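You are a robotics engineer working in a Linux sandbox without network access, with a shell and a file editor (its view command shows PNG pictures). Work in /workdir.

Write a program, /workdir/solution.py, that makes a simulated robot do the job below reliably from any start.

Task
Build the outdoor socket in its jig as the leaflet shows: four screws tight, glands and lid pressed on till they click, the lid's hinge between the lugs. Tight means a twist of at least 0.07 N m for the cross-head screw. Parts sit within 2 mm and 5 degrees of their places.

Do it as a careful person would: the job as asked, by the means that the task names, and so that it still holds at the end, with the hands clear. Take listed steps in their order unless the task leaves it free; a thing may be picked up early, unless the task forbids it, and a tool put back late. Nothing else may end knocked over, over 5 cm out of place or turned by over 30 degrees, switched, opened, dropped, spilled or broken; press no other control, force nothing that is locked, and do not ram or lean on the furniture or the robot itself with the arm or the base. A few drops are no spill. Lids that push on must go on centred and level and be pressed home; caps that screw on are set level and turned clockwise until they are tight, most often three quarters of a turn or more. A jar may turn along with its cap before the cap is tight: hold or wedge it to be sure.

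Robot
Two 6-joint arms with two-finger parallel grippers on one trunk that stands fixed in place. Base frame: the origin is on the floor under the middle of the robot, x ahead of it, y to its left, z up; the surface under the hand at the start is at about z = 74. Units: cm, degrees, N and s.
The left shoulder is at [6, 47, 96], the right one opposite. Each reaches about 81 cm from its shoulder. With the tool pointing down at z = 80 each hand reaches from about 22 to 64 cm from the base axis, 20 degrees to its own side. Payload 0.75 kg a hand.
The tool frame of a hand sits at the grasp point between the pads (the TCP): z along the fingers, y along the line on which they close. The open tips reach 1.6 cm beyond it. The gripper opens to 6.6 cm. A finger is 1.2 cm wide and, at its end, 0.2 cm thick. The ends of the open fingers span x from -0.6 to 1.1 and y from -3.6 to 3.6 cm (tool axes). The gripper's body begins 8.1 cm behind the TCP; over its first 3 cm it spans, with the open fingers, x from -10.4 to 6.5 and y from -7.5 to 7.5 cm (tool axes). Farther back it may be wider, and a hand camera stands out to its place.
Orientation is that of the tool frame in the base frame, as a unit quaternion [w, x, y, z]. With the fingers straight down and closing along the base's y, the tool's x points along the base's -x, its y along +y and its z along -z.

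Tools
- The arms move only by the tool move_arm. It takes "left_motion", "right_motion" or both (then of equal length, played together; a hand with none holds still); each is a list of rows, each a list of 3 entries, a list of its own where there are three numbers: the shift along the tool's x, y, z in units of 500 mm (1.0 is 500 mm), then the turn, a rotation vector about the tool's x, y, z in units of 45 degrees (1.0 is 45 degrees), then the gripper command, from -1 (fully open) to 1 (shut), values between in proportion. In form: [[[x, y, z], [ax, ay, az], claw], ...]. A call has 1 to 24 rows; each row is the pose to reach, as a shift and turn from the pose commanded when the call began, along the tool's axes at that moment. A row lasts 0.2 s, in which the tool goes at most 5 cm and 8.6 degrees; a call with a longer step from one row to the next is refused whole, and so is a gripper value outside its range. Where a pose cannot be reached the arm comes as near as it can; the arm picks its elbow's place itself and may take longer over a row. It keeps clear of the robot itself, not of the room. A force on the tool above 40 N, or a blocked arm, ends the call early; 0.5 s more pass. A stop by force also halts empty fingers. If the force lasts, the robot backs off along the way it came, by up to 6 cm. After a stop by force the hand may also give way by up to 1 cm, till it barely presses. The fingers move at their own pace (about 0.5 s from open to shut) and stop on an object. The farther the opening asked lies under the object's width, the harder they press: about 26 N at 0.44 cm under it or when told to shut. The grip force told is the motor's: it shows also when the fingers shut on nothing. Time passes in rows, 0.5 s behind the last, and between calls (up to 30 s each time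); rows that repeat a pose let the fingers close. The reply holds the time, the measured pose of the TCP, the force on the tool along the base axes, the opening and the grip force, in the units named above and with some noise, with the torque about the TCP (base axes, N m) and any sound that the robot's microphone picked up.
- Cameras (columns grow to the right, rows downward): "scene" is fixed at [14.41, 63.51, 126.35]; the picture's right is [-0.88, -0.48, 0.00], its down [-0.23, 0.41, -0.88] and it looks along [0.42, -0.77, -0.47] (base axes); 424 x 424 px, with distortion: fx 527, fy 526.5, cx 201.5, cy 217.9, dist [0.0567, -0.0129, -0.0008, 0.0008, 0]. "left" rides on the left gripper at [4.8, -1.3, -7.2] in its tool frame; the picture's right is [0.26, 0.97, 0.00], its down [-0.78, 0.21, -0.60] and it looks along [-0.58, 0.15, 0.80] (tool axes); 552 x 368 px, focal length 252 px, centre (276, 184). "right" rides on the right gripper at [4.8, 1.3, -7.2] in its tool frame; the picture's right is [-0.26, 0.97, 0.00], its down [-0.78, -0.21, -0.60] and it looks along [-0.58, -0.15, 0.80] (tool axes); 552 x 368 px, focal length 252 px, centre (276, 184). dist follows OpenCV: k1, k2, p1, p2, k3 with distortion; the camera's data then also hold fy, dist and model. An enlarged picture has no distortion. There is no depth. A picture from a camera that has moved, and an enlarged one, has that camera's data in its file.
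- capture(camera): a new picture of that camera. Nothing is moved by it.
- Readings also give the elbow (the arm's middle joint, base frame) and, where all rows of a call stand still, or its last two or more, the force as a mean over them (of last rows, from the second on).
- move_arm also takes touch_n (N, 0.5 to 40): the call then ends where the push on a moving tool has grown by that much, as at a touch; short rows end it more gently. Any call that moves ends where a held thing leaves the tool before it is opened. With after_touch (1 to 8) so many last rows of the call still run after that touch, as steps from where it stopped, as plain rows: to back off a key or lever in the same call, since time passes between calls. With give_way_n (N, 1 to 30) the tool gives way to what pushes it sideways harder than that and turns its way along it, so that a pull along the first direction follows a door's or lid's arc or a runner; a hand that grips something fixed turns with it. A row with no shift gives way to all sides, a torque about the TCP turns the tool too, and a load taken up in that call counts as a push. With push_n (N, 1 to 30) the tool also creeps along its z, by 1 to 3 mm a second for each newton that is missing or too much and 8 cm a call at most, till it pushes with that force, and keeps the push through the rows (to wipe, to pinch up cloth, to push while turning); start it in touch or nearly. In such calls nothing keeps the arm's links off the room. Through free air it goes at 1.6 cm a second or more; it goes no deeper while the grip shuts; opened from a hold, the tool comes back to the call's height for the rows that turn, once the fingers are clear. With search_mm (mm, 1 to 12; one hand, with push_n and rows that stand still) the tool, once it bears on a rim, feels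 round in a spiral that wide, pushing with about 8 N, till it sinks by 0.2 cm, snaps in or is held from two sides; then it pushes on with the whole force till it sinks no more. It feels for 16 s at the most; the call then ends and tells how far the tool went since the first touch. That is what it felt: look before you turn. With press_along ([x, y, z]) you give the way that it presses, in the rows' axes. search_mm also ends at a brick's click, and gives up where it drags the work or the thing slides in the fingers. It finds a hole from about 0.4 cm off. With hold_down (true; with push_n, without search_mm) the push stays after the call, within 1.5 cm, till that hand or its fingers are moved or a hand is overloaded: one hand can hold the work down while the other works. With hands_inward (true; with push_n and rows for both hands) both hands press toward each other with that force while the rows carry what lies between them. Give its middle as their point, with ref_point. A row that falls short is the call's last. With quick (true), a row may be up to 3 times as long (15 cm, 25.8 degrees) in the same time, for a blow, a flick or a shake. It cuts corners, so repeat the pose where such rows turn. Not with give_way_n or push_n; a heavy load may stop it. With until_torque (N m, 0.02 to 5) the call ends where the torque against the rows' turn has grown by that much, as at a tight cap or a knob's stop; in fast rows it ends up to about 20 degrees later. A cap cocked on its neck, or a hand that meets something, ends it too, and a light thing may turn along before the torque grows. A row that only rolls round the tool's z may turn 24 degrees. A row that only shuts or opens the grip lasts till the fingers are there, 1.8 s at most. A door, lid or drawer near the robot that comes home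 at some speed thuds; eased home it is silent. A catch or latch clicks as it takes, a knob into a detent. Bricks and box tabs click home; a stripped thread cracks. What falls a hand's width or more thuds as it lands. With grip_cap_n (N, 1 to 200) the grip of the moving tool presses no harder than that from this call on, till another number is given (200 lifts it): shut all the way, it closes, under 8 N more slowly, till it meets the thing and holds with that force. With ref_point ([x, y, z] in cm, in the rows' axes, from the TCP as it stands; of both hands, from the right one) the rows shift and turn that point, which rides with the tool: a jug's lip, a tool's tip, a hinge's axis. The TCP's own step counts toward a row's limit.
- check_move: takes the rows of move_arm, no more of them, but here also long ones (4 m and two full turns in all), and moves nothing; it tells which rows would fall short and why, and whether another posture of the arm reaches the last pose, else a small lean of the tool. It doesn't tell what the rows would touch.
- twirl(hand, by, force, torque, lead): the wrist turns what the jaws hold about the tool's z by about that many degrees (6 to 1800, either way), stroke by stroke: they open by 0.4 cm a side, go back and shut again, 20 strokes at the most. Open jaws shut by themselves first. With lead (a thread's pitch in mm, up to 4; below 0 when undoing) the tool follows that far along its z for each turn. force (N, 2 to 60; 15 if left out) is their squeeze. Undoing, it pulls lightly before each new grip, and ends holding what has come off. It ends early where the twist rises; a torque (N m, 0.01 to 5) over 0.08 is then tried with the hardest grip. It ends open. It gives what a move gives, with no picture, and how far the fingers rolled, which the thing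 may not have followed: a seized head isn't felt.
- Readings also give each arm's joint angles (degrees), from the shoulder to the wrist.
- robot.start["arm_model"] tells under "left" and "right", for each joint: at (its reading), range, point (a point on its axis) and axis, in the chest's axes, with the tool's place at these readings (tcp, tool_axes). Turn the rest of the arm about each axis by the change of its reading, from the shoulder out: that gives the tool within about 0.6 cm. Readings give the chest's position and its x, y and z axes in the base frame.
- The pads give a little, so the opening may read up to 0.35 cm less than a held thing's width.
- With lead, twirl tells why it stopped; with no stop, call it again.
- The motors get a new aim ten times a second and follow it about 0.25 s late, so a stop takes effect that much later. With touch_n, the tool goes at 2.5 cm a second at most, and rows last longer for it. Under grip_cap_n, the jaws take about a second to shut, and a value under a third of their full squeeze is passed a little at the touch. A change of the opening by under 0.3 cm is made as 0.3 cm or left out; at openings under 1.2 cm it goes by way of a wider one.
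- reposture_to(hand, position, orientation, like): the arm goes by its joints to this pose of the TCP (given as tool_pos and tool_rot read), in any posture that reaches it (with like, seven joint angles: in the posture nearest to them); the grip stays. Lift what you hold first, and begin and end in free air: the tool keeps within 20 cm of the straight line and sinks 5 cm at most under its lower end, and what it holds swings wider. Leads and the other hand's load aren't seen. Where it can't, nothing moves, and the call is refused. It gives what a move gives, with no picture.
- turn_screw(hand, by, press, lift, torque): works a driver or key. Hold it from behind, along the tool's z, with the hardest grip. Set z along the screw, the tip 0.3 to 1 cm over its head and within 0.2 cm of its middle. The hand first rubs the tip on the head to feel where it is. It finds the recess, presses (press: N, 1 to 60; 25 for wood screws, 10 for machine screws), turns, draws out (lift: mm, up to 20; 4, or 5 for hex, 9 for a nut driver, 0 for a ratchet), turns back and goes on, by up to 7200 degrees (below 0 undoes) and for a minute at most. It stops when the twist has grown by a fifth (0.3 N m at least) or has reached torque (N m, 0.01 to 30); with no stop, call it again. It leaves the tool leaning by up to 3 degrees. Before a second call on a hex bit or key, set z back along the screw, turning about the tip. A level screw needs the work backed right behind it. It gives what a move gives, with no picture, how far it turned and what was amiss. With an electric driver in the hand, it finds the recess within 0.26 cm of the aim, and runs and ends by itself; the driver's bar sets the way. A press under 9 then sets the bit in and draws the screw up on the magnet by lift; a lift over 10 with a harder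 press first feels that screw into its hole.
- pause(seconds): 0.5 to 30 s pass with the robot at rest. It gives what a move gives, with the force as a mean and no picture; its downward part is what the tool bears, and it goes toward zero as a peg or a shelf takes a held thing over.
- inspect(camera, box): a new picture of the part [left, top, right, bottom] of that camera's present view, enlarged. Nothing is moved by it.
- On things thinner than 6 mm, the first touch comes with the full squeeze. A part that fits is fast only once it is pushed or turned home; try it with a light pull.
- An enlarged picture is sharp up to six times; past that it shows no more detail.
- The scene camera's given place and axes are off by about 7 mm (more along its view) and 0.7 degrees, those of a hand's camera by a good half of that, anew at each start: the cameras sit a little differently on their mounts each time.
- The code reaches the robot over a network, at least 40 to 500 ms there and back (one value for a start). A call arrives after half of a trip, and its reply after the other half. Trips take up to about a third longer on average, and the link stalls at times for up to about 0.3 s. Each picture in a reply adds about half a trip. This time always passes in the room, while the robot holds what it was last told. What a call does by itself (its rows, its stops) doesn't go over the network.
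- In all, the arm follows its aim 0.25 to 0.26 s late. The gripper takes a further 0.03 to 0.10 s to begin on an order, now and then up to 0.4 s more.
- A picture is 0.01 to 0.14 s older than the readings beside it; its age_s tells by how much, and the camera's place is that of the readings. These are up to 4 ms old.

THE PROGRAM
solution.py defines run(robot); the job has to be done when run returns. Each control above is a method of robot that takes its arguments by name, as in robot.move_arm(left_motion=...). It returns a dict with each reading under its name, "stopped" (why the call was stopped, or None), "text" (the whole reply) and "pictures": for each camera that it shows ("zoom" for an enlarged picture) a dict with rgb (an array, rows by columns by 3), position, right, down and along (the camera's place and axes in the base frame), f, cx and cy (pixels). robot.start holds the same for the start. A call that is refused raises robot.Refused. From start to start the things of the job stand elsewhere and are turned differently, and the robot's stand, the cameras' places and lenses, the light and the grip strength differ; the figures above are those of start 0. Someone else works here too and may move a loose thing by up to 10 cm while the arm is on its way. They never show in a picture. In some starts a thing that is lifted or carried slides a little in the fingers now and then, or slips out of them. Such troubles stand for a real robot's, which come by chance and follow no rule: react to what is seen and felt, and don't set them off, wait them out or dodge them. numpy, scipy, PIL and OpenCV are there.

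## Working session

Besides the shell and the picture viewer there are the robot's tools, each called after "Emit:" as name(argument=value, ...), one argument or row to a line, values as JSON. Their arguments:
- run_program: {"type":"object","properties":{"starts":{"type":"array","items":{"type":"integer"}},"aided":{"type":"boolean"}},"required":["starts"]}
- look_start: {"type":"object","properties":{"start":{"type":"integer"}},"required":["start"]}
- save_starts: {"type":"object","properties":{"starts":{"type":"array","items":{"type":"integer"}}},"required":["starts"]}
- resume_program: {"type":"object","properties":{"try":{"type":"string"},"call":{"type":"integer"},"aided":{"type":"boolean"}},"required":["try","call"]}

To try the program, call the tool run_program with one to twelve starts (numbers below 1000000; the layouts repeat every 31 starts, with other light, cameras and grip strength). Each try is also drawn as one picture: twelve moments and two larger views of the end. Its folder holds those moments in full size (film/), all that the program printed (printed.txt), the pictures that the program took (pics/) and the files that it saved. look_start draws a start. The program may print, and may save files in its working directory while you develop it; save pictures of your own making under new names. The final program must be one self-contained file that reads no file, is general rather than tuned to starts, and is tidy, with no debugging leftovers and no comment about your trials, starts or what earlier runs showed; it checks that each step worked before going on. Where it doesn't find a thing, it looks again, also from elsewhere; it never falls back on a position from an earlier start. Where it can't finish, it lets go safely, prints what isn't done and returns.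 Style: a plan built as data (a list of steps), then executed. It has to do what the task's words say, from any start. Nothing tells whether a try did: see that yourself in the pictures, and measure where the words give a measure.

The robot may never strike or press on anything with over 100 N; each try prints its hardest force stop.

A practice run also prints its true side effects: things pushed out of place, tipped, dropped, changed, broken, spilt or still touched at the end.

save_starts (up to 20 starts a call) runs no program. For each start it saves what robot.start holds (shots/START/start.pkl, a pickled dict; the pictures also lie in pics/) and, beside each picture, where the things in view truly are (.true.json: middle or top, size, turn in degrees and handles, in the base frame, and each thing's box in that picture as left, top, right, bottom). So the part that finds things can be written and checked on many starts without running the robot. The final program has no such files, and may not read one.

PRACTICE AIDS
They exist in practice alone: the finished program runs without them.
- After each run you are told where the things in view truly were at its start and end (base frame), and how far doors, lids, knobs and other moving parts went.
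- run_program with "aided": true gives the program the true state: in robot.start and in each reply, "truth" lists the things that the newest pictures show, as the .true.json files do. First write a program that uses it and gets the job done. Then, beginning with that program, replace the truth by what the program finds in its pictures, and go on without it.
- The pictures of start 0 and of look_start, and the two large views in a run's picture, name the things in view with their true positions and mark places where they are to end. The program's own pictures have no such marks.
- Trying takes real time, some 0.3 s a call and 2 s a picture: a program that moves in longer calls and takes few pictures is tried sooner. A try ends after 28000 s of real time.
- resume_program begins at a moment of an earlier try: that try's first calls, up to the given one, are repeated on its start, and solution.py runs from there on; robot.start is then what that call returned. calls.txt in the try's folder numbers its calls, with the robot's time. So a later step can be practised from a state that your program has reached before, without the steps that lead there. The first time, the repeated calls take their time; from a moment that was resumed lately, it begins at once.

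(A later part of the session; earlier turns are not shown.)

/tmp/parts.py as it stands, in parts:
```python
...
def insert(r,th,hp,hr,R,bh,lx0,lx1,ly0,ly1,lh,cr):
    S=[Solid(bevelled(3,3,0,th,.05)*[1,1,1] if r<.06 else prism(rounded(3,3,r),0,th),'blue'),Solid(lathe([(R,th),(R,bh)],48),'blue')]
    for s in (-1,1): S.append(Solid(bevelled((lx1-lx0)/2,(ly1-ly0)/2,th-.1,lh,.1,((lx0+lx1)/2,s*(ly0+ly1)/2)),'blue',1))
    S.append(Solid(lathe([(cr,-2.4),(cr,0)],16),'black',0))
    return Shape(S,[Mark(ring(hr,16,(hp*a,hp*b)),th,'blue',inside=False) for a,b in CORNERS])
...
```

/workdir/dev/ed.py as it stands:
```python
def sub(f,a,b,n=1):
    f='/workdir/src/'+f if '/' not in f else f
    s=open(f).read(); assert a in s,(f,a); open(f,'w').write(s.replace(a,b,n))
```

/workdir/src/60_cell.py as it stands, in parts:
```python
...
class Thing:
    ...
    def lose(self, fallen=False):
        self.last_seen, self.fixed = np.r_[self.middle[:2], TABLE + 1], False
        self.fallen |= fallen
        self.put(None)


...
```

```bash
cd /workdir && cat dev/tail.py dev/full.py dev/part.py dev/mk.py dev/lib.py dev/g.sh dev/v.py
```

```text
# ================================================================ DEV
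import pickle, base64, zlib
np.set_printoptions(suppress=True, linewidth=200, precision=2)
import builtins
_out = open('dev.txt', 'w')
def print(*a, **k):
    builtins.print(*a, **k, file=_out, flush=True)
    if str(a[0]).startswith(('TROUBLE', 'ALL DONE', 'CRASH')): builtins.print(*a)
class Counted:
    def __init__(s, robot, n=0):
        s._r, s.n, s.pics, s.truth, s.clock = robot, n, 0, None, 0
        s.start = robot.start
    def __getattr__(s, k):
        f = getattr(s._r, k)
        if k == 'Refused': return f
        def g(**a):
            s.n += 1
            r = f(**a)
            if k == 'inspect': s.pics += 1
            s.truth = r.get('truth', s.truth); s.clock = r.get('clock', s.clock)
            if k == 'check_move' and 'short' in r['text']: print('  [%d] CHECK' % s.n, r['text'][:400])
            if 'out of reach' in r['text']: print('  [%d] SHORT' % s.n, [l for l in r['text'].split('\n') if 'out of reach' in l])
            if r.get('stopped'): print('  [%d] STOPPED' % s.n, r['stopped'])
            for l in r['text'].split('\n'):
                if any(w in l.lower() for w in ('sound', 'snap', 'click', 'thud', 'crack', 'heard', 'microphone')): print('  [%d] ' % s.n, l[:200])
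            return r
        return g
LOG = []
_match = Eyes.match
def _m(self, arm, pic, thing, guesses, reach, prior):
    fit = _match(self, arm, pic, thing, guesses, reach, prior)
    if pic.f > arm.lens.f * 1.001 or len(guesses) < 4:
        W = arm.T @ arm.camera @ fit.T; g = min(guesses, key=lambda g: norm(rotvec(inv(g) @ W)))
        print('  [%d p%d] %s sees %s %.2f n%d reach %.1f d' % (self.robot.n, self.robot.pics, arm.side[0], thing.name, fit.score, fit.count, reach), (W - g)[:3, 3], rotvec(W @ inv(g)).round(1))
        names = {id(t.shape): t.name for t in self.things}
        LOG.append(dict(n=self.robot.n, p=self.robot.pics, side=arm.side, name=thing.name, holds=[(h.name, T) for h, T in thing.holds], T=fit.T, score=fit.score, guesses=guesses, reach=reach, prior=prior,
                        others=[(names.get(id(s), round(arm.width, 2)), T) for s, T in self.around(arm, thing, guesses[0])],
                        cam=arm.T @ arm.camera, camera=arm.camera, q=arm.q, truth=self.robot.truth, shift=arm.shift.copy(), tilt=arm.tilt))
    return fit
Eyes.match = _m
def traced(cls, name, show):
    f = getattr(cls, name)
    def g(self, *a, **k):
        r = f(self, *a, **k); print('[%d] %s' % (self.robot.n, name), show(self, r, *a, **k)); return r
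    setattr(cls, name, g)
traced(Driving, 'clearing', lambda s, r, p: (p.T[:3, 3], r))
traced(Hands, 'plan', lambda s, r, p, *a: r and (p.name, a, r[0].side, r[1].lean, apply(r[1].T, TIP), 'F' if r[1].flipped else 'n', r[2][:2, 3], round(yaw_of(r[2])), (r[2] @ r[1].T)[:3, 2], r[3]))
traced(Hands, 'pick', lambda s, r, arm, p, g: (r, arm.width, None if not r else untwist(g.T @ arm.grip)))
traced(Arm, 'jaws', lambda s, r, o, *a: (o, s.width))
traced(Arm, 'settle', lambda s, r, T, *a, **k: (s.off(T), rotvec(s.T @ inv(T))))
SET = []
_follow = Arm.follow
def _f(self, path, learn=0.6, rest=1, **o):
    sag, q0 = self.sag.copy(), self.q
    r = _follow(self, path, learn, rest, **o)
    if learn != 0.6: SET.append(dict(n=self.robot.n, side=self.side, path=path[-5:], q0=q0, q=self.q, sag=sag, way=self.way, off=self.off(self.tool(path[-1])), held=self.held and self.held.name))
    return r
Arm.follow = _f
def dump(b):
    idx = lambda t: None if t is None else b.things.index(t)
    return dict(n=b.robot.n, pics=b.robot.pics, start={k: v for k, v in b.robot.start.items()},
                arms=[{k: (idx(v) if k == 'held' else v) for k, v in a.__dict__.items() if k not in ('robot', 'lens')} for a in b.arms],
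                things=[dict({k: v for k, v in t.__dict__.items() if k in ('T', 'fixed', 'height', 'done', 'fallen', 'last_seen')}, holds=[(idx(h), T) for h, T in t.holds]) for t in b.things],
                extra=getattr(b, 'extra', None), at_block=getattr(b, 'at_block', None))
def mark(b, name):
    d = dump(b); st = d['start'] = {k: v for k, v in d['start'].items() if k != 'truth'}
    st['pictures'] = {k: {kk: (vv[:1, :1] * 0 if kk == 'rgb' else vv) for kk, vv in v.items()} for k, v in st['pictures'].items()}
    pickle.dump(d, open('at_%s.pkl' % name, 'wb')); print('MARK', name, 'call', b.robot.n, 'clock', b.robot.clock)
def begin(cls, robot, state):
    if state is None:
        b = cls(Counted(robot)); b.extra = None; return b
    d = pickle.loads(zlib.decompress(base64.b64decode(state)))
    r = Counted(robot, d['n']); r.start = d['start']
    for v in r.start['pictures'].values(): v['rgb'] = np.zeros((368, 552, 3), np.uint8)
    b = cls(r); b.extra = d['extra']; b.at_block = d.get('at_block')
    for a, s in zip(b.arms, d['arms']):
        a.__dict__.update(s); a.held = None if s['held'] is None else b.things[s['held']]
    for t, s in zip(b.things, d['things']):
        t.__dict__.update(s); t.hold([(b.things[i], T) for i, T in s['holds']])
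    return b
def tru(b, name):
    for t in b.robot.truth or []:
        if name in t['name']: print('  TRUTH', t['name'], t['centre'], 'yaw', wrap(t.get('yaw', 0) + 90), 'tilt', t.get('tilt'))
def run(robot):
    b = begin(Job, robot, STATE)
    try: experiment(b)
    except Trouble as e: print('TROUBLE', e)
    except Exception:
        import traceback; print('CRASH', traceback.format_exc()[-700:])
    finally:
        pickle.dump(LOG, open('log.pkl', 'wb')); pickle.dump(SET, open('set.pkl', 'wb')); mark(b, 'end'); print(('.' * 99 + '\n') * 0, end='')
def again(f, *a, n=3):
    for k in range(n):
        try: return f(*a)
        except Slipped as e: print('SLIP', e)
    raise Trouble('slips')
def near_truth(b, name, p):
    c=[t for t in b.robot.truth or [] if name in t['name']]
    if c:
        t=min(c,key=lambda x:norm(np.subtract(x['centre'][:2],p[:2]))); print('  TRUTH', t['name'], t.get('pivot',t['centre']), 'yaw', t.get('yaw',t.get('now')), 'tilt', t.get('tilt'), t.get('foot_top_z','')); return t
def experiment(b):
    import time,traceback
    for k,(task,step,*args) in enumerate(PLAN):
        if k<(b.extra or 0): continue
        b.extra=k; mark(b,'s%d'%k); print('STEP',k,task); t0=time.process_time()
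        for attempt in range(3):
            try: step(b,*args); break
            except (Trouble,b.robot.Refused) as e: print('TROUBLE in',k,task,':',e)
        else: return
        print('CPU %.0f'%(time.process_time()-t0))
    print('ALL DONE')
def experiment(b):
    import time
    for k,(task,step,*args) in enumerate(PLAN[:UPTO+1]):
        if k<(b.extra or 0): continue
        b.extra=k; mark(b,'s%d'%k); print('STEP',k,task); t0=time.process_time()
        for attempt in range(3):
            try: step(b,*args); break
            except (Trouble,b.robot.Refused) as e: print('TROUBLE in',k,task,':',e)
        else: return
        print('CPU %.0f'%(time.process_time()-t0))
    b.extra=UPTO+1; mark(b,'s%d'%b.extra); print('ALL DONE')
# usage: mk.py experiment.py [RUN_START mark]
import sys,glob,base64,zlib,pickle
s=''.join(open(f).read() for f in sorted(glob.glob('/workdir/src/[1-8]*.py')))+open('/workdir/dev/tail.py').read()+open(sys.argv[1]).read()
st=None
if len(sys.argv)>2:
    f=sorted(glob.glob('/workdir/runs/%s*/at_%s.pkl'%(sys.argv[2],sys.argv[3])),key=len)[0]; raw=open(f,'rb').read(); st=base64.b64encode(zlib.compress(raw)).decode(); print(f,'call',pickle.loads(raw)['n'])
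open('/workdir/solution.py','w').write(s+'\nSTATE=%r\n'%st)
compile(open('/workdir/solution.py').read(),'s','exec')
import glob,sys
sys.path.insert(0,'/workdir/dev')
from u import save,mont,load,truth
import pickle,json,time
import os
for _f in sorted(glob.glob('/workdir/src/*.py')):
    if os.path.basename(_f)<os.environ.get('UPTO','89'): exec(compile(open(_f).read(),_f,'exec'))
np.set_printoptions(suppress=True,linewidth=200,precision=3)
def picfile(run,i):
    f=glob.glob(f'/workdir/runs/{run:03d}_*/pics/{i:03d}_*.png')[0]
    d=json.load(open(f[:-3]+'json')); d['rgb']=cv2.imread(f)[...,::-1].copy(); return Picture(d)
def draw(pic,items,k=2,crop=True,gain=1.0):
    im=cv2.resize(np.clip(pic.rgb*float(gain),0,255).astype(np.uint8),None,fx=k,fy=k,interpolation=cv2.INTER_CUBIC); us=[]
    for i,(sh,T) in enumerate(items):
        o=Outline(pic,sh,T,[x for j,x in enumerate(items) if j!=i],3.0)
        if not len(o.P): continue
        u,n,off,w=o.search(pic,T,3); g=(w*np.exp(-.5*(off/1.)**2)).max(1)
        if i==0: us=u
        for p,q,sg in zip(u,g,o.signed):
            c=((0,255,0) if sg else (0,255,255)) if q>.3 else ((255,0,0) if sg else (255,0,255))
            x,y=np.round((p+.5)*k-.5).astype(int); im[max(y,0):y+2,max(x,0):x+2]=c
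    if crop and len(us):
        a=np.maximum((us.min(0)-15)*k,0).astype(int); b=((us.max(0)+15)*k).astype(int); im=im[a[1]:b[1],a[0]:b[0]]
    return im
def tune(make,par,free,obs,iters=6,widths=(3,1.5,1),step=0.01,verbose=True,prior=None):
    "obs: list of [pic,T,others]; refines poses and the shape's parameters together"
    for it in range(iters):
        wd=widths[min(it*len(widths)//iters,len(widths)-1)]
        sh=make(**par); H=np.eye(len(free))/0.3**2; b=np.zeros(len(free))
        shp=[make(**{**par,k:par[k]+step}) for k in free]; sc=[]
        from scipy.spatial import cKDTree
        for ob in obs:
            pic=ob[0]; f=refine(pic,sh,ob[1],ob[2],widths=(wd,),prior=prior); ob[1]=T=f.T; sc.append(f.score)
            o=Outline(pic,sh,T,ob[2],2.0); u,n,off,w=o.search(pic,T,int(2.5*wd+2))
            near=w*np.exp(-.5*(off/wd)**2); tot=near.sum(1); r=(near*off).sum(1)/np.maximum(tot,1e-9); W=tot/(tot+.25)
            J=o.slopes(pic,T,np.zeros(3)); K=[]
            for s2 in shp:
                o2=Outline(pic,s2,T,ob[2],2.0); u2,n2=o2.project(pic,T)
                dd,ii=cKDTree(np.c_[u2,n2*6]).query(np.c_[u,n*6])
                K.append(np.where(dd<2.5,np.sum((u2[ii]-u)*unit(n+n2[ii]),1)/step,0))
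            K=np.array(K).T; A=(J.T*W)@J+(np.eye(6)*1e-3 if prior is None else prior); B=(J.T*W)@K; Ai=inv(A)
            H+=(K.T*W)@K-B.T@Ai@B; b+=(K.T*W)@r-B.T@Ai@((J.T*W)@r)
        d=np.linalg.solve(H,b)
        for k,x in zip(free,d): par[k]+=float(np.clip(x,-.15,.15))
    if verbose: print({k:round(v,3) for k,v in par.items()},'\n sd',np.sqrt(np.diag(inv(H))),'\n scores',np.round(sc,2))
    return par
def rectify(pic,T,o,a,b,ra,rb,ppc=40,gain=1.,grid=1.):
    "plane o+a*s+b*t in the frame T (camera frame); s to the right, t upward"
    s=np.arange(ra[0],ra[1],1/ppc); t=np.arange(rb[1],rb[0],-1/ppc); S,Tt=np.meshgrid(s,t)
    u=pic.pixels(apply(T,np.array(o)+S[...,None]*np.array(a)+Tt[...,None]*np.array(b))).astype(np.float32)
    im=np.clip(cv2.remap(pic.rgb,u[...,0],u[...,1],cv2.INTER_CUBIC)*float(gain),0,255).astype(np.uint8)
    for x in np.arange(np.ceil(ra[0]/grid)*grid,ra[1],grid):
        i=int(round((x-ra[0])*ppc)); im[::4,min(i,im.shape[1]-1)]=(255,0,0) if abs(x)<1e-6 else (0,255,0); cv2.putText(im,f'{x:g}',(i+1,10),0,.35,(255,255,0))
    for y in np.arange(np.ceil(rb[0]/grid)*grid,rb[1],grid):
        j=int(round((rb[1]-y)*ppc)); im[min(j,im.shape[0]-1),::4]=(255,0,0) if abs(y)<1e-6 else (0,255,0); cv2.putText(im,f'{y:g}',(0,j-1),0,.35,(255,255,0))
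    return im
def rundir(run): return sorted(glob.glob(f'/workdir/runs/{run}*'),key=len)[0]
def zoom(run,p):
    f=[f for f in sorted(glob.glob(rundir(run)+'/pics/*_zoom.png'),key=lambda f:int(f.split('/')[-1].split('_')[0])) if '/000_' not in f]
    n=pickle.load(open(rundir(run)+'/at_end.pkl','rb')).get('pics') or max(log(run))
    f=f[len(f)-n+p-1]
    d=json.load(open(f[:-3]+'json')); d['rgb']=cv2.imread(f)[...,::-1].copy(); return Picture(d)
SH={'jig':'JIG','stand':'STAND','electric driver':'DRIVER','box':'BOX','insert':'INSERT','lid':'LID','gasket':'GASKET','terminal strip':'STRIP','right gland':'GLAND','left gland':'GLAND','tool block':'BLOCK','gasket rest':'REST'}
def shape_of(n): return make_fingers(n) if not isinstance(n,str) else SCREW if 'screw' in n else globals()[SH[n]]
def log(run): return {e['p']:e for e in pickle.load(open(rundir(run)+'/log.pkl','rb'))}
def ob(run,p):
    e=log(run)[p]; return [zoom(run,p),e['T'],[(shape_of(n),T) for n,T in e['others']]]
class Rb: pass
def bench(run,markname='end',cls=None):
    d=pickle.load(open(rundir(run)+'/at_%s.pkl'%markname,'rb')); r=Rb(); r.start=d['start']; r.n=0
    for v in r.start['pictures'].values(): v['rgb']=np.zeros((368,552,3),np.uint8)
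    b=(cls or Job)(r)
    for a,s in zip(b.arms,d['arms']):
        a.__dict__.update(s); a.held=None if s['held'] is None else b.things[s['held']]
    for t,s in zip(b.things,d['things']):
        t.__dict__.update(s); t.hold([(b.things[i],T) for i,T in s['holds']])
    return b
def stand_at(b,e):
    arm=getattr(b,e['side']); arm.shift,arm.tilt,arm.q,arm.camera=e['shift'].copy(),e['tilt'],e['q'],e['camera']
    T=e['cam']@inv(e['camera']); arm.reading=pose(T[:3,3]-arm.shift,arm.tilt.T@T[:3,:3]); return arm

def look_of(e):
    sh=shape_of(e['name']); H=e.get('holds',[])
    return Shape(sh.solids+[s.moved(T) for n,T in H for s in shape_of(n).solids],sh.marks+[s.moved(T) for n,T in H for s in shape_of(n).marks])
def why(b,part,poses,seated,arms=None,show=25):
    rows=[]
    for arm in arms or b.arms:
      for T in poses:
        for g in part.grips:
            drop,lift,op=(g.drop,part.lift,g.loose) if seated else (0,3.,g.opening)
            q=arm.solve(T@pose(Z*drop)@g.T,np.array([0,0,0,0,60,0]),spare=2)
            if q is None: continue
            ab=arm.solve(T@pose(Z*lift)@g.T,q,spare=2)
            B=b.balls(arm,q,op,False); gaps={t.name:round(float(b.room(B,[t],False)),2) for t in b.placed(part)}; gaps['table']=round(float(b.room(B,[],False)),2)
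            k=min(gaps,key=gaps.get)
            if gaps[k]>=gaps['table']: k='table/back'
            rows.append((min(gaps.values()),arm.side[0],g.lean,'F' if g.flipped else 'n',(T@g.T)[:3,2].round(2),(T@g.T)[:3,1].round(2),k,q.round(0),None if ab is None else round(np.abs(ab-q).max())))
    for r in sorted(rows,key=lambda r:-r[0])[:show]: print(*r)
#!/bin/bash
# usage: g.sh RUN STEP PATTERN [N]
for d in /workdir/runs/$1*; do echo "== $(basename $d)"; sed -n "/^STEP $2 /,\$p" $d/dev.txt | grep -E "$3" | cut -c1-170 | head -${4:-40}; done
# usage: v.py RUN ncol scale p.. (suffix r = raw)
import sys; sys.path.insert(0,'/workdir/dev')
from lib import *
run=sys.argv[1]; L=log(run); ims=[]; k=float(sys.argv[3])
for a in sys.argv[4:]:
    p=int(a.rstrip('r')); pic=zoom(run,p)
    if a.endswith('r') or p not in L: im=pic.rgb.copy()
    else:
        o=ob(run,p); sh=look_of(L[p])
        im=pic.rgb.copy(); O=Outline(pic,sh,o[1],o[2],4.0)
        if len(O.P):
            u,n,off,w=O.search(pic,o[1],3); g=(w*np.exp(-.5*(off/1.2)**2)).max(1)
            for q,v,sg in zip(u,g,O.signed):
                x,y=np.round(q).astype(int); im[max(y,0):y+2,max(x,0):x+2]=((0,255,0) if sg else (0,255,255)) if v>.3 else ((255,0,0) if sg else (255,0,255))
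    if k!=1: im=cv2.resize(im,None,fx=k,fy=k,interpolation=cv2.INTER_AREA if k<1 else cv2.INTER_CUBIC)
    cv2.putText(im,a,(2,12),0,.45,(255,255,0),1); ims.append(im)
save('/tmp/a.png',mont(ims,int(sys.argv[2])))
```

```bash
cd /workdir && export OMP_NUM_THREADS=1 OPENBLAS_NUM_THREADS=1 && python3 - <<'E'
import sys; sys.path.insert(0,'dev')
from ed import sub
sub('src/60_cell.py',"self.fallen |= fallen\n","self.fallen |= fallen and bool(self.rests)\n")
E
python3 dev/mk.py dev/full.py
```

```text
(no output)
```

Emit:
run_program(
  starts=[8,9,10,11,2,29],
  aided=true,
)

```text
start 8: the program ran to its end; ended at 2070 s after 1009 calls; force stops 0; side effects: none; picture: runs/057_start8/film.png
truly, at the start (base frame, cm): large socket box middle [31.9, 14.3, 76.5], turned 67.0 degrees; terminal strip middle [38.8, -10.5, 74.7], turned 63.0 degrees; large gasket middle [49.7, 27.6, 75.4], turned -81.0 degrees; large socket insert middle [49.4, 7.4, 76.2], turned -54.0 degrees; large cable gland middle [42.0, -23.4, 75.5], turned 108.0 degrees; large cable gland middle [44.2, -30.2, 75.5], turned 108.0 degrees; cross-head screw middle [37.4, -22.9, 75.2], turned 108.0 degrees; cross-head screw middle [38.5, -26.4, 75.2], turned 108.0 degrees; cross-head screw middle [39.6, -29.8, 75.2], turned 108.0 degrees; large socket lid middle [61.0, 19.2, 74.6], turned -19.0 degrees; screw stand middle [41.2, -27.5, 74.6], turned -72.0 degrees; electric cross screwdriver middle [63.9, -22.3, 89.9], turned -76.0 degrees; gasket rest middle [49.7, 27.6, 74.6], turned -81.0 degrees; way bar (green end pushed in: it drives in; red: o middle [63.5, -22.4, 84.8], slid to 0.5 (shut -0.5, open 0.5); spring clip middle [50.4, 38.4, 77.7], turned -90.0 degrees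; electric cross screwdriver shaft middle [64.0, -22.2, 79.5], turned to -0.0 degrees (shut 0.0, open 360.0)
truly, at the end (base frame, cm): large socket box middle [55.4, -10.0, 77.9], turned -90.0 degrees; terminal strip middle [55.5, -10.0, 76.4], turned -179.0 degrees; large gasket middle [55.4, -9.9, 80.5], turned 90.0 degrees; large socket insert middle [55.5, -10.0, 79.9], turned -90.0 degrees; large cable gland middle [55.4, -6.7, 77.3], turned -180.0 degrees; large cable gland middle [55.5, -13.2, 77.3], turned 0.0 degrees; cross-head screw middle [57.7, -7.7, 80.4], turned 169.0 degrees; cross-head screw middle [57.7, -12.2, 80.4], turned 139.0 degrees; cross-head screw middle [53.2, -7.7, 80.4], turned 173.0 degrees; cross-head screw middle [53.2, -12.3, 80.4], turned -177.0 degrees; large socket lid middle [55.4, -10.0, 81.6], turned -91.0 degrees; screw stand middle [41.2, -27.3, 74.6], turned -73.0 degrees; spring clip middle [50.4, 38.4, 77.7], turned -90.0 degrees; spring clip middle [50.4, 42.8, 77.7], turned -90.0 degrees; gasket rest middle [49.6, 27.7, 74.6], turned -81.0 degrees; electric cross screwdriver middle [63.5, -22.7, 89.9], turned -85.0 degrees
truly, parts that move: way bar (green end pushed in: it drives in; red: o slides from -5 (shut) to 5 (open) mm: 5 at the start, 5 to 5 on the way, 5 at the end; electric cross screwdriver shaft turns from 0 (shut) to 360 (open) degrees: -0 at the start, -9555.3 to 4.9 on the way, -9555.1 at the end
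ALL DONE

start 9: the program ran to its end; ended at 324 s after 187 calls; force stops 0; side effects: none; picture: runs/057_start9/film.png
truly, at the start (base frame, cm): large socket box middle [41.6, 6.7, 76.5], turned -118.0 degrees; terminal strip middle [46.5, 25.5, 74.7], turned -41.0 degrees; large gasket middle [55.6, 13.3, 75.4], turned -114.0 degrees; large socket insert middle [34.9, -15.0, 76.2], turned 78.0 degrees; large cable gland middle [43.4, -31.7, 75.5], turned 57.0 degrees; large cable gland middle [39.5, -37.7, 75.5], turned 57.0 degrees; cross-head screw middle [40.9, -27.8, 75.2], turned 57.0 degrees; cross-head screw middle [38.9, -30.9, 75.2], turned 57.0 degrees; cross-head screw middle [37.0, -33.9, 75.2], turned 57.0 degrees; cross-head screw middle [35.0, -36.9, 75.2], turned 57.0 degrees; large socket lid middle [59.2, -4.6, 74.6], turned 54.0 degrees; electric cross screwdriver middle [57.5, -32.9, 89.9], turned -88.0 degrees; way bar (green end pushed in: it drives in; red: o middle [57.0, -32.9, 84.8], slid to 0.5 (shut -0.5, open 0.5); screw stand middle [39.7, -33.6, 74.6], turned -123.0 degrees; cross screwdriver middle [57.8, -41.2, 84.1], turned -88.0 degrees; gasket rest middle [55.6, 13.3, 74.6], turned -114.0 degrees
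truly, at the end (base frame, cm): large socket box middle [50.5, -15.0, 77.9], turned -90.0 degrees; terminal strip middle [50.4, -14.9, 76.4], turned 0.0 degrees; large gasket middle [55.6, 13.3, 75.4], turned -114.0 degrees; large socket insert middle [34.9, -15.0, 76.2], turned 78.0 degrees; large cable gland middle [43.4, -31.7, 75.5], turned 57.0 degrees; large cable gland middle [39.5, -37.7, 75.5], turned 57.0 degrees; large socket lid middle [59.2, -4.6, 74.6], turned 54.0 degrees; electric cross screwdriver shaft middle [57.5, -32.9, 79.5], turned to -0.0 degrees (shut 0.0, open 360.0); electric cross screwdriver middle [57.5, -32.9, 89.9], turned -88.0 degrees; screw stand middle [39.7, -33.6, 74.6], turned -123.0 degrees; tool block middle [57.7, -37.1, 77.5], turned -88.0 degrees; outdoor socket leaflet middle [77.2, -6.0, 87.3], turned -90.0 degrees; gasket rest middle [55.6, 13.3, 74.6], turned -114.0 degrees; spring clip middle [45.4, 33.4, 77.7], turned -90.0 degrees; spring clip middle [45.4, 37.8, 77.7], turned -90.0 degrees; pillar thumb nut middle [45.4, 42.2, 76.7], turned 90.0 degrees
truly, parts that move: way bar (green end pushed in: it drives in; red: o slides from -5 (shut) to 5 (open) mm: 5 at the start, 5 to 5 on the way, 5 at the end; electric cross screwdriver shaft turns from 0 (shut) to 360 (open) degrees: -0 at the start, -0 to -0 on the way, -0 at the end
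TROUBLE in 5 press in the right gland : there is no way to bring the right gland to its place
TROUBLE in 5 press in the right gland : there is no way to bring the right gland to its place
TROUBLE in 5 press in the right gland : there is no way to bring the right gland to its place

start 10: the program ran to its end; ended at 1698 s after 960 calls; force stops 0; side effects: none; picture: runs/057_start10/film.png
truly, at the start (base frame, cm): large socket box middle [33.5, -5.6, 76.5], turned 41.0 degrees; terminal strip middle [61.4, 1.9, 74.7], turned -78.0 degrees; large gasket middle [43.7, 33.1, 75.4], turned -89.0 degrees; large socket insert middle [52.3, 8.4, 76.2], turned 1.0 degrees; large cable gland middle [51.5, -21.2, 75.5], turned 88.0 degrees; large cable gland middle [51.2, -28.4, 75.5], turned 88.0 degrees; cross-head screw middle [47.3, -19.2, 75.2], turned 88.0 degrees; cross-head screw middle [47.2, -22.8, 75.2], turned 88.0 degrees; cross-head screw middle [47.1, -26.4, 75.2], turned 88.0 degrees; cross-head screw middle [47.0, -30.0, 75.2], turned 88.0 degrees; large socket lid middle [60.2, 26.1, 74.6], turned -86.0 degrees; electric cross screwdriver middle [61.1, -21.1, 89.9], turned -96.0 degrees; way bar (green end pushed in: it drives in; red: o middle [60.6, -21.1, 84.8], slid to 0.5 (shut -0.5, open 0.5); screw stand middle [49.3, -24.8, 74.6], turned -92.0 degrees; cross screwdriver middle [60.3, -29.4, 84.1], turned -96.0 degrees; electric cross screwdriver shaft middle [61.1, -21.1, 79.5], turned to -0.0 degrees (shut 0.0, open 360.0)
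truly, at the end (base frame, cm): large socket box middle [50.4, -5.0, 77.9], turned 90.0 degrees; terminal strip middle [50.4, -5.1, 76.4], turned 179.0 degrees; large gasket middle [50.4, -5.0, 80.5], turned -90.0 degrees; large socket insert middle [50.5, -5.0, 79.9], turned -90.0 degrees; large cable gland middle [50.4, -1.8, 77.3], turned 0.0 degrees; large cable gland middle [50.4, -8.3, 77.3], turned 0.0 degrees; cross-head screw middle [52.7, -2.8, 80.4], turned -62.0 degrees; cross-head screw middle [52.6, -7.3, 80.4], turned -17.0 degrees; cross-head screw middle [48.1, -2.7, 80.4], turned -12.0 degrees; cross-head screw middle [48.1, -7.3, 80.4], turned -119.0 degrees; large socket lid middle [50.4, -5.0, 81.6], turned -90.0 degrees; gasket rest middle [43.6, 33.1, 74.6], turned -89.0 degrees; spring clip middle [45.4, 43.4, 77.7], turned -90.0 degrees; electric cross screwdriver middle [59.8, -21.4, 89.9], turned -94.0 degrees; cross screwdriver middle [59.6, -29.8, 84.1], turned -92.0 degrees; screw stand middle [49.2, -25.1, 74.6], turned -94.0 degrees
truly, parts that move: way bar (green end pushed in: it drives in; red: o slides from -5 (shut) to 5 (open) mm: 5 at the start, 5 to 5 on the way, 5 at the end; electric cross screwdriver shaft turns from 0 (shut) to 360 (open) degrees: -0 at the start, -9688.4 to 0.3 on the way, -9688.2 at the end
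TROUBLE in 3 lay the terminal strip into the box : the right arm does not reach where it should
ALL DONE

start 11: the program ran to its end; ended at 248 s after 151 calls; force stops 0; side effects: none; picture: runs/057_start11/film.png
truly, at the start (base frame, cm): large socket box middle [48.7, 5.1, 76.5], turned -105.0 degrees; terminal strip middle [37.7, 18.6, 74.7], turned 130.0 degrees; large gasket middle [47.0, 23.8, 75.4], turned -66.0 degrees; large socket insert middle [39.4, -22.7, 76.2], turned -21.0 degrees; large cable gland middle [54.1, -24.4, 75.5], turned 87.0 degrees; large cable gland middle [53.7, -31.5, 75.5], turned 87.0 degrees; cross-head screw middle [50.0, -22.3, 75.2], turned 87.0 degrees; cross-head screw middle [49.8, -25.9, 75.2], turned 87.0 degrees; cross-head screw middle [49.6, -29.5, 75.2], turned 87.0 degrees; cross-head screw middle [49.4, -33.1, 75.2], turned 87.0 degrees; large socket lid middle [59.5, 15.1, 74.6], turned 176.0 degrees; electric cross screwdriver middle [62.1, -27.5, 89.9], turned -90.0 degrees; way bar (green end pushed in: it drives in; red: o middle [61.6, -27.5, 84.8], slid to 0.5 (shut -0.5, open 0.5); screw stand middle [51.9, -27.9, 74.6], turned -93.0 degrees; gasket rest middle [47.0, 23.8, 74.6], turned -66.0 degrees; cross screwdriver middle [62.2, -35.8, 84.1], turned -90.0 degrees
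truly, at the end (base frame, cm): large socket box middle [50.5, -10.0, 77.9], turned 90.0 degrees; terminal strip middle [26.0, 7.9, 74.7], turned -75.0 degrees; large gasket middle [47.0, 23.8, 75.4], turned -66.0 degrees; large socket insert middle [39.4, -22.7, 76.2], turned -21.0 degrees; large cable gland middle [54.1, -24.4, 75.5], turned 87.0 degrees; large cable gland middle [53.7, -31.5, 75.5], turned 87.0 degrees; large socket lid middle [59.5, 15.1, 74.6], turned 176.0 degrees; gasket rest middle [47.0, 23.8, 74.6], turned -66.0 degrees; spring clip middle [45.4, 38.4, 77.7], turned -90.0 degrees; spring clip middle [45.4, 42.8, 77.7], turned -90.0 degrees; pillar thumb nut middle [45.4, 47.2, 76.7], turned 90.0 degrees; peg strip middle [45.4, 45.0, 75.1], turned -90.0 degrees; screw stand middle [51.9, -27.9, 74.6], turned -93.0 degrees; terminal cover middle [55.9, 34.5, 75.0], turned -90.0 degrees; electric cross screwdriver middle [62.1, -27.5, 89.9], turned -90.0 degrees; way bar (green end pushed in: it drives in; red: o middle [61.6, -27.5, 84.8], slid to 0.5 (shut -0.5, open 0.5)
truly, parts that move: way bar (green end pushed in: it drives in; red: o slides from -5 (shut) to 5 (open) mm: 5 at the start, 5 to 5 on the way, 5 at the end; electric cross screwdriver shaft turns from 0 (shut) to 360 (open) degrees: -0 at the start, -0 to -0 on the way, -0 at the end
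TROUBLE in 3 lay the terminal strip into the box : there is no room to move the terminal strip to
TROUBLE in 3 lay the terminal strip into the box : there is no room to move the terminal strip to
TROUBLE in 3 lay the terminal strip into the box : there is no room to move the terminal strip to

start 2: the program ran to its end; ended at 1167 s after 653 calls; force stops 0; side effects: os rack power is still touched; picture: runs/057_start2/film.png
truly, at the start (base frame, cm): large socket box middle [43.6, 9.9, 76.5], turned -98.0 degrees; terminal strip middle [39.0, -14.9, 74.7], turned -84.0 degrees; large gasket middle [42.9, 24.9, 75.4], turned -68.0 degrees; large socket insert middle [62.4, 6.9, 76.2], turned -36.0 degrees; large cable gland middle [47.9, -25.3, 75.5], turned 94.0 degrees; large cable gland middle [48.4, -32.5, 75.5], turned 94.0 degrees; cross-head screw middle [43.6, -23.8, 75.2], turned 94.0 degrees; cross-head screw middle [43.9, -27.4, 75.2], turned 94.0 degrees; cross-head screw middle [44.1, -31.0, 75.2], turned 94.0 degrees; cross-head screw middle [44.4, -34.6, 75.2], turned 94.0 degrees; large socket lid middle [61.5, 18.2, 74.6], turned -36.0 degrees; electric cross screwdriver middle [61.3, -18.0, 89.9], turned -104.0 degrees; cross screwdriver middle [59.5, -26.2, 84.1], turned -104.0 degrees; way bar (green end pushed in: it drives in; red: o middle [60.9, -17.9, 84.8], slid to 0.5 (shut -0.5, open 0.5); gasket rest middle [42.9, 24.9, 74.6], turned -68.0 degrees; screw stand middle [46.2, -29.2, 74.6], turned -86.0 degrees
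truly, at the end (base frame, cm): large socket box middle [50.4, -5.0, 77.9], turned -90.0 degrees; terminal strip middle [50.4, -5.0, 76.4], turned -180.0 degrees; large gasket middle [50.4, -5.0, 80.5], turned 90.0 degrees; large socket insert middle [68.8, 4.7, 76.2], turned 116.0 degrees; large cable gland middle [50.4, -1.8, 77.3], turned -180.0 degrees; large socket lid middle [61.5, 18.2, 74.6], turned -36.0 degrees; electric cross screwdriver middle [59.8, -18.0, 97.5], turned -90.0 degrees; way bar (green end pushed in: it drives in; red: o middle [59.3, -18.1, 92.4], slid to 0.5 (shut -0.5, open 0.5); electric cross screwdriver shaft middle [59.8, -18.3, 87.1], turned to -132.2 degrees (shut 0.0, open 360.0); cross screwdriver middle [58.8, -26.6, 84.1], turned -99.0 degrees; tool block middle [59.4, -22.6, 77.5], turned -99.0 degrees; screw stand middle [46.2, -29.3, 74.6], turned -86.0 degrees; gasket rest middle [42.8, 25.0, 74.6], turned -68.0 degrees; spring clip middle [45.4, 43.4, 77.7], turned -90.0 degrees; outdoor socket leaflet middle [81.4, 7.1, 87.3], turned -90.0 degrees; spring clip middle [45.4, 47.8, 77.7], turned -90.0 degrees
truly, parts that move: way bar (green end pushed in: it drives in; red: o slides from -5 (shut) to 5 (open) mm: 5 at the start, 5 to 5 on the way, 5 at the end; electric cross screwdriver shaft turns from 0 (shut) to 360 (open) degrees: -0 at the start, -132.2 to 3.1 on the way, -132.2 at the end
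TROUBLE in 2 set the box into the jig : the box slipped out of the fingers
TROUBLE in 5 press in the right gland : the right gland slipped out of the fingers
TROUBLE in 8 set the insert on the gasket : the right arm does not reach where it should
TROUBLE in 8 set the insert on the gasket : the right arm does not reach where it should
TROUBLE in 8 set the insert on the gasket : the right arm does not reach where it should

start 29: the program ran to its end; ended at 1044 s after 667 calls; force stops 0; side effects: none; picture: runs/057_start29/film.png
truly, at the start (base frame, cm): large socket box middle [42.3, 18.9, 76.5], turned 1.0 degrees; terminal strip middle [60.9, -3.9, 74.7], turned -3.0 degrees; large gasket middle [54.2, 32.1, 75.4], turned -59.0 degrees; large socket insert middle [35.6, 4.5, 76.2], turned -38.0 degrees; large cable gland middle [41.2, -20.1, 75.5], turned 115.0 degrees; large cable gland middle [44.2, -26.7, 75.5], turned 115.0 degrees; cross-head screw middle [36.6, -20.2, 75.2], turned 115.0 degrees; cross-head screw middle [38.1, -23.5, 75.2], turned 115.0 degrees; cross-head screw middle [39.7, -26.8, 75.2], turned 115.0 degrees; cross-head screw middle [41.2, -30.0, 75.2], turned 115.0 degrees; large socket lid middle [62.0, 17.1, 74.6], turned -56.0 degrees; electric cross screwdriver middle [59.7, -25.7, 89.9], turned -70.0 degrees; screw stand middle [40.9, -24.3, 74.6], turned -65.0 degrees; way bar (green end pushed in: it drives in; red: o middle [59.2, -25.9, 84.8], slid to 0.5 (shut -0.5, open 0.5); gasket rest middle [54.2, 32.1, 74.6], turned -59.0 degrees; electric cross screwdriver shaft middle [59.7, -25.7, 79.5], turned to -0.0 degrees (shut 0.0, open 360.0)
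truly, at the end (base frame, cm): large socket box middle [50.4, -5.0, 77.9], turned 90.0 degrees; terminal strip middle [50.5, -5.0, 76.4], turned 0.0 degrees; large gasket middle [47.0, -2.4, 78.3], turned -23.0 degrees; large socket insert middle [35.6, 4.5, 76.2], turned -38.0 degrees; large cable gland middle [50.5, -1.8, 77.3], turned 180.0 degrees; large cable gland middle [50.4, -8.3, 77.3], turned 0.0 degrees; cross-head screw middle [36.8, -20.0, 75.2], turned 114.0 degrees; cross-head screw middle [38.3, -23.3, 75.2], turned 113.0 degrees; cross-head screw middle [39.7, -26.6, 75.2], turned 113.0 degrees; cross-head screw middle [41.2, -29.9, 75.2], turned 113.0 degrees; large socket lid middle [62.0, 17.1, 74.6], turned -56.0 degrees; electric cross screwdriver middle [59.8, -25.4, 89.9], turned -86.0 degrees; screw stand middle [41.1, -24.2, 74.6], turned -67.0 degrees; spring clip middle [45.4, 43.4, 77.7], turned -90.0 degrees; way bar (green end pushed in: it drives in; red: o middle [59.3, -25.6, 84.8], slid to 0.5 (shut -0.5, open 0.5); spring clip middle [45.4, 47.8, 77.7], turned -90.0 degrees
truly, parts that move: way bar (green end pushed in: it drives in; red: o slides from -5 (shut) to 5 (open) mm: 5 at the start, 5 to 5 on the way, 5 at the end; electric cross screwdriver shaft turns from 0 (shut) to 360 (open) degrees: -0 at the start, -20.2 to 0.7 on the way, -20 at the end
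TROUBLE in 3 lay the terminal strip into the box : the right arm was stopped on its way: stopped in row 24 (right hand): the arm was blocked; the commanded pose is now the measured one
TROUBLE in 3 lay the terminal strip into the box : the right arm was stopped on its way: stopped in row 7 (right hand): the arm was blocked; the commanded pose is now the measured one
TROUBLE in 7 lay the gasket on the box : the gasket slipped out of the fingers
TROUBLE in 7 lay the gasket on the box : could not find the gasket
TROUBLE in 7 lay the gasket on the box : could not find the gasket
```

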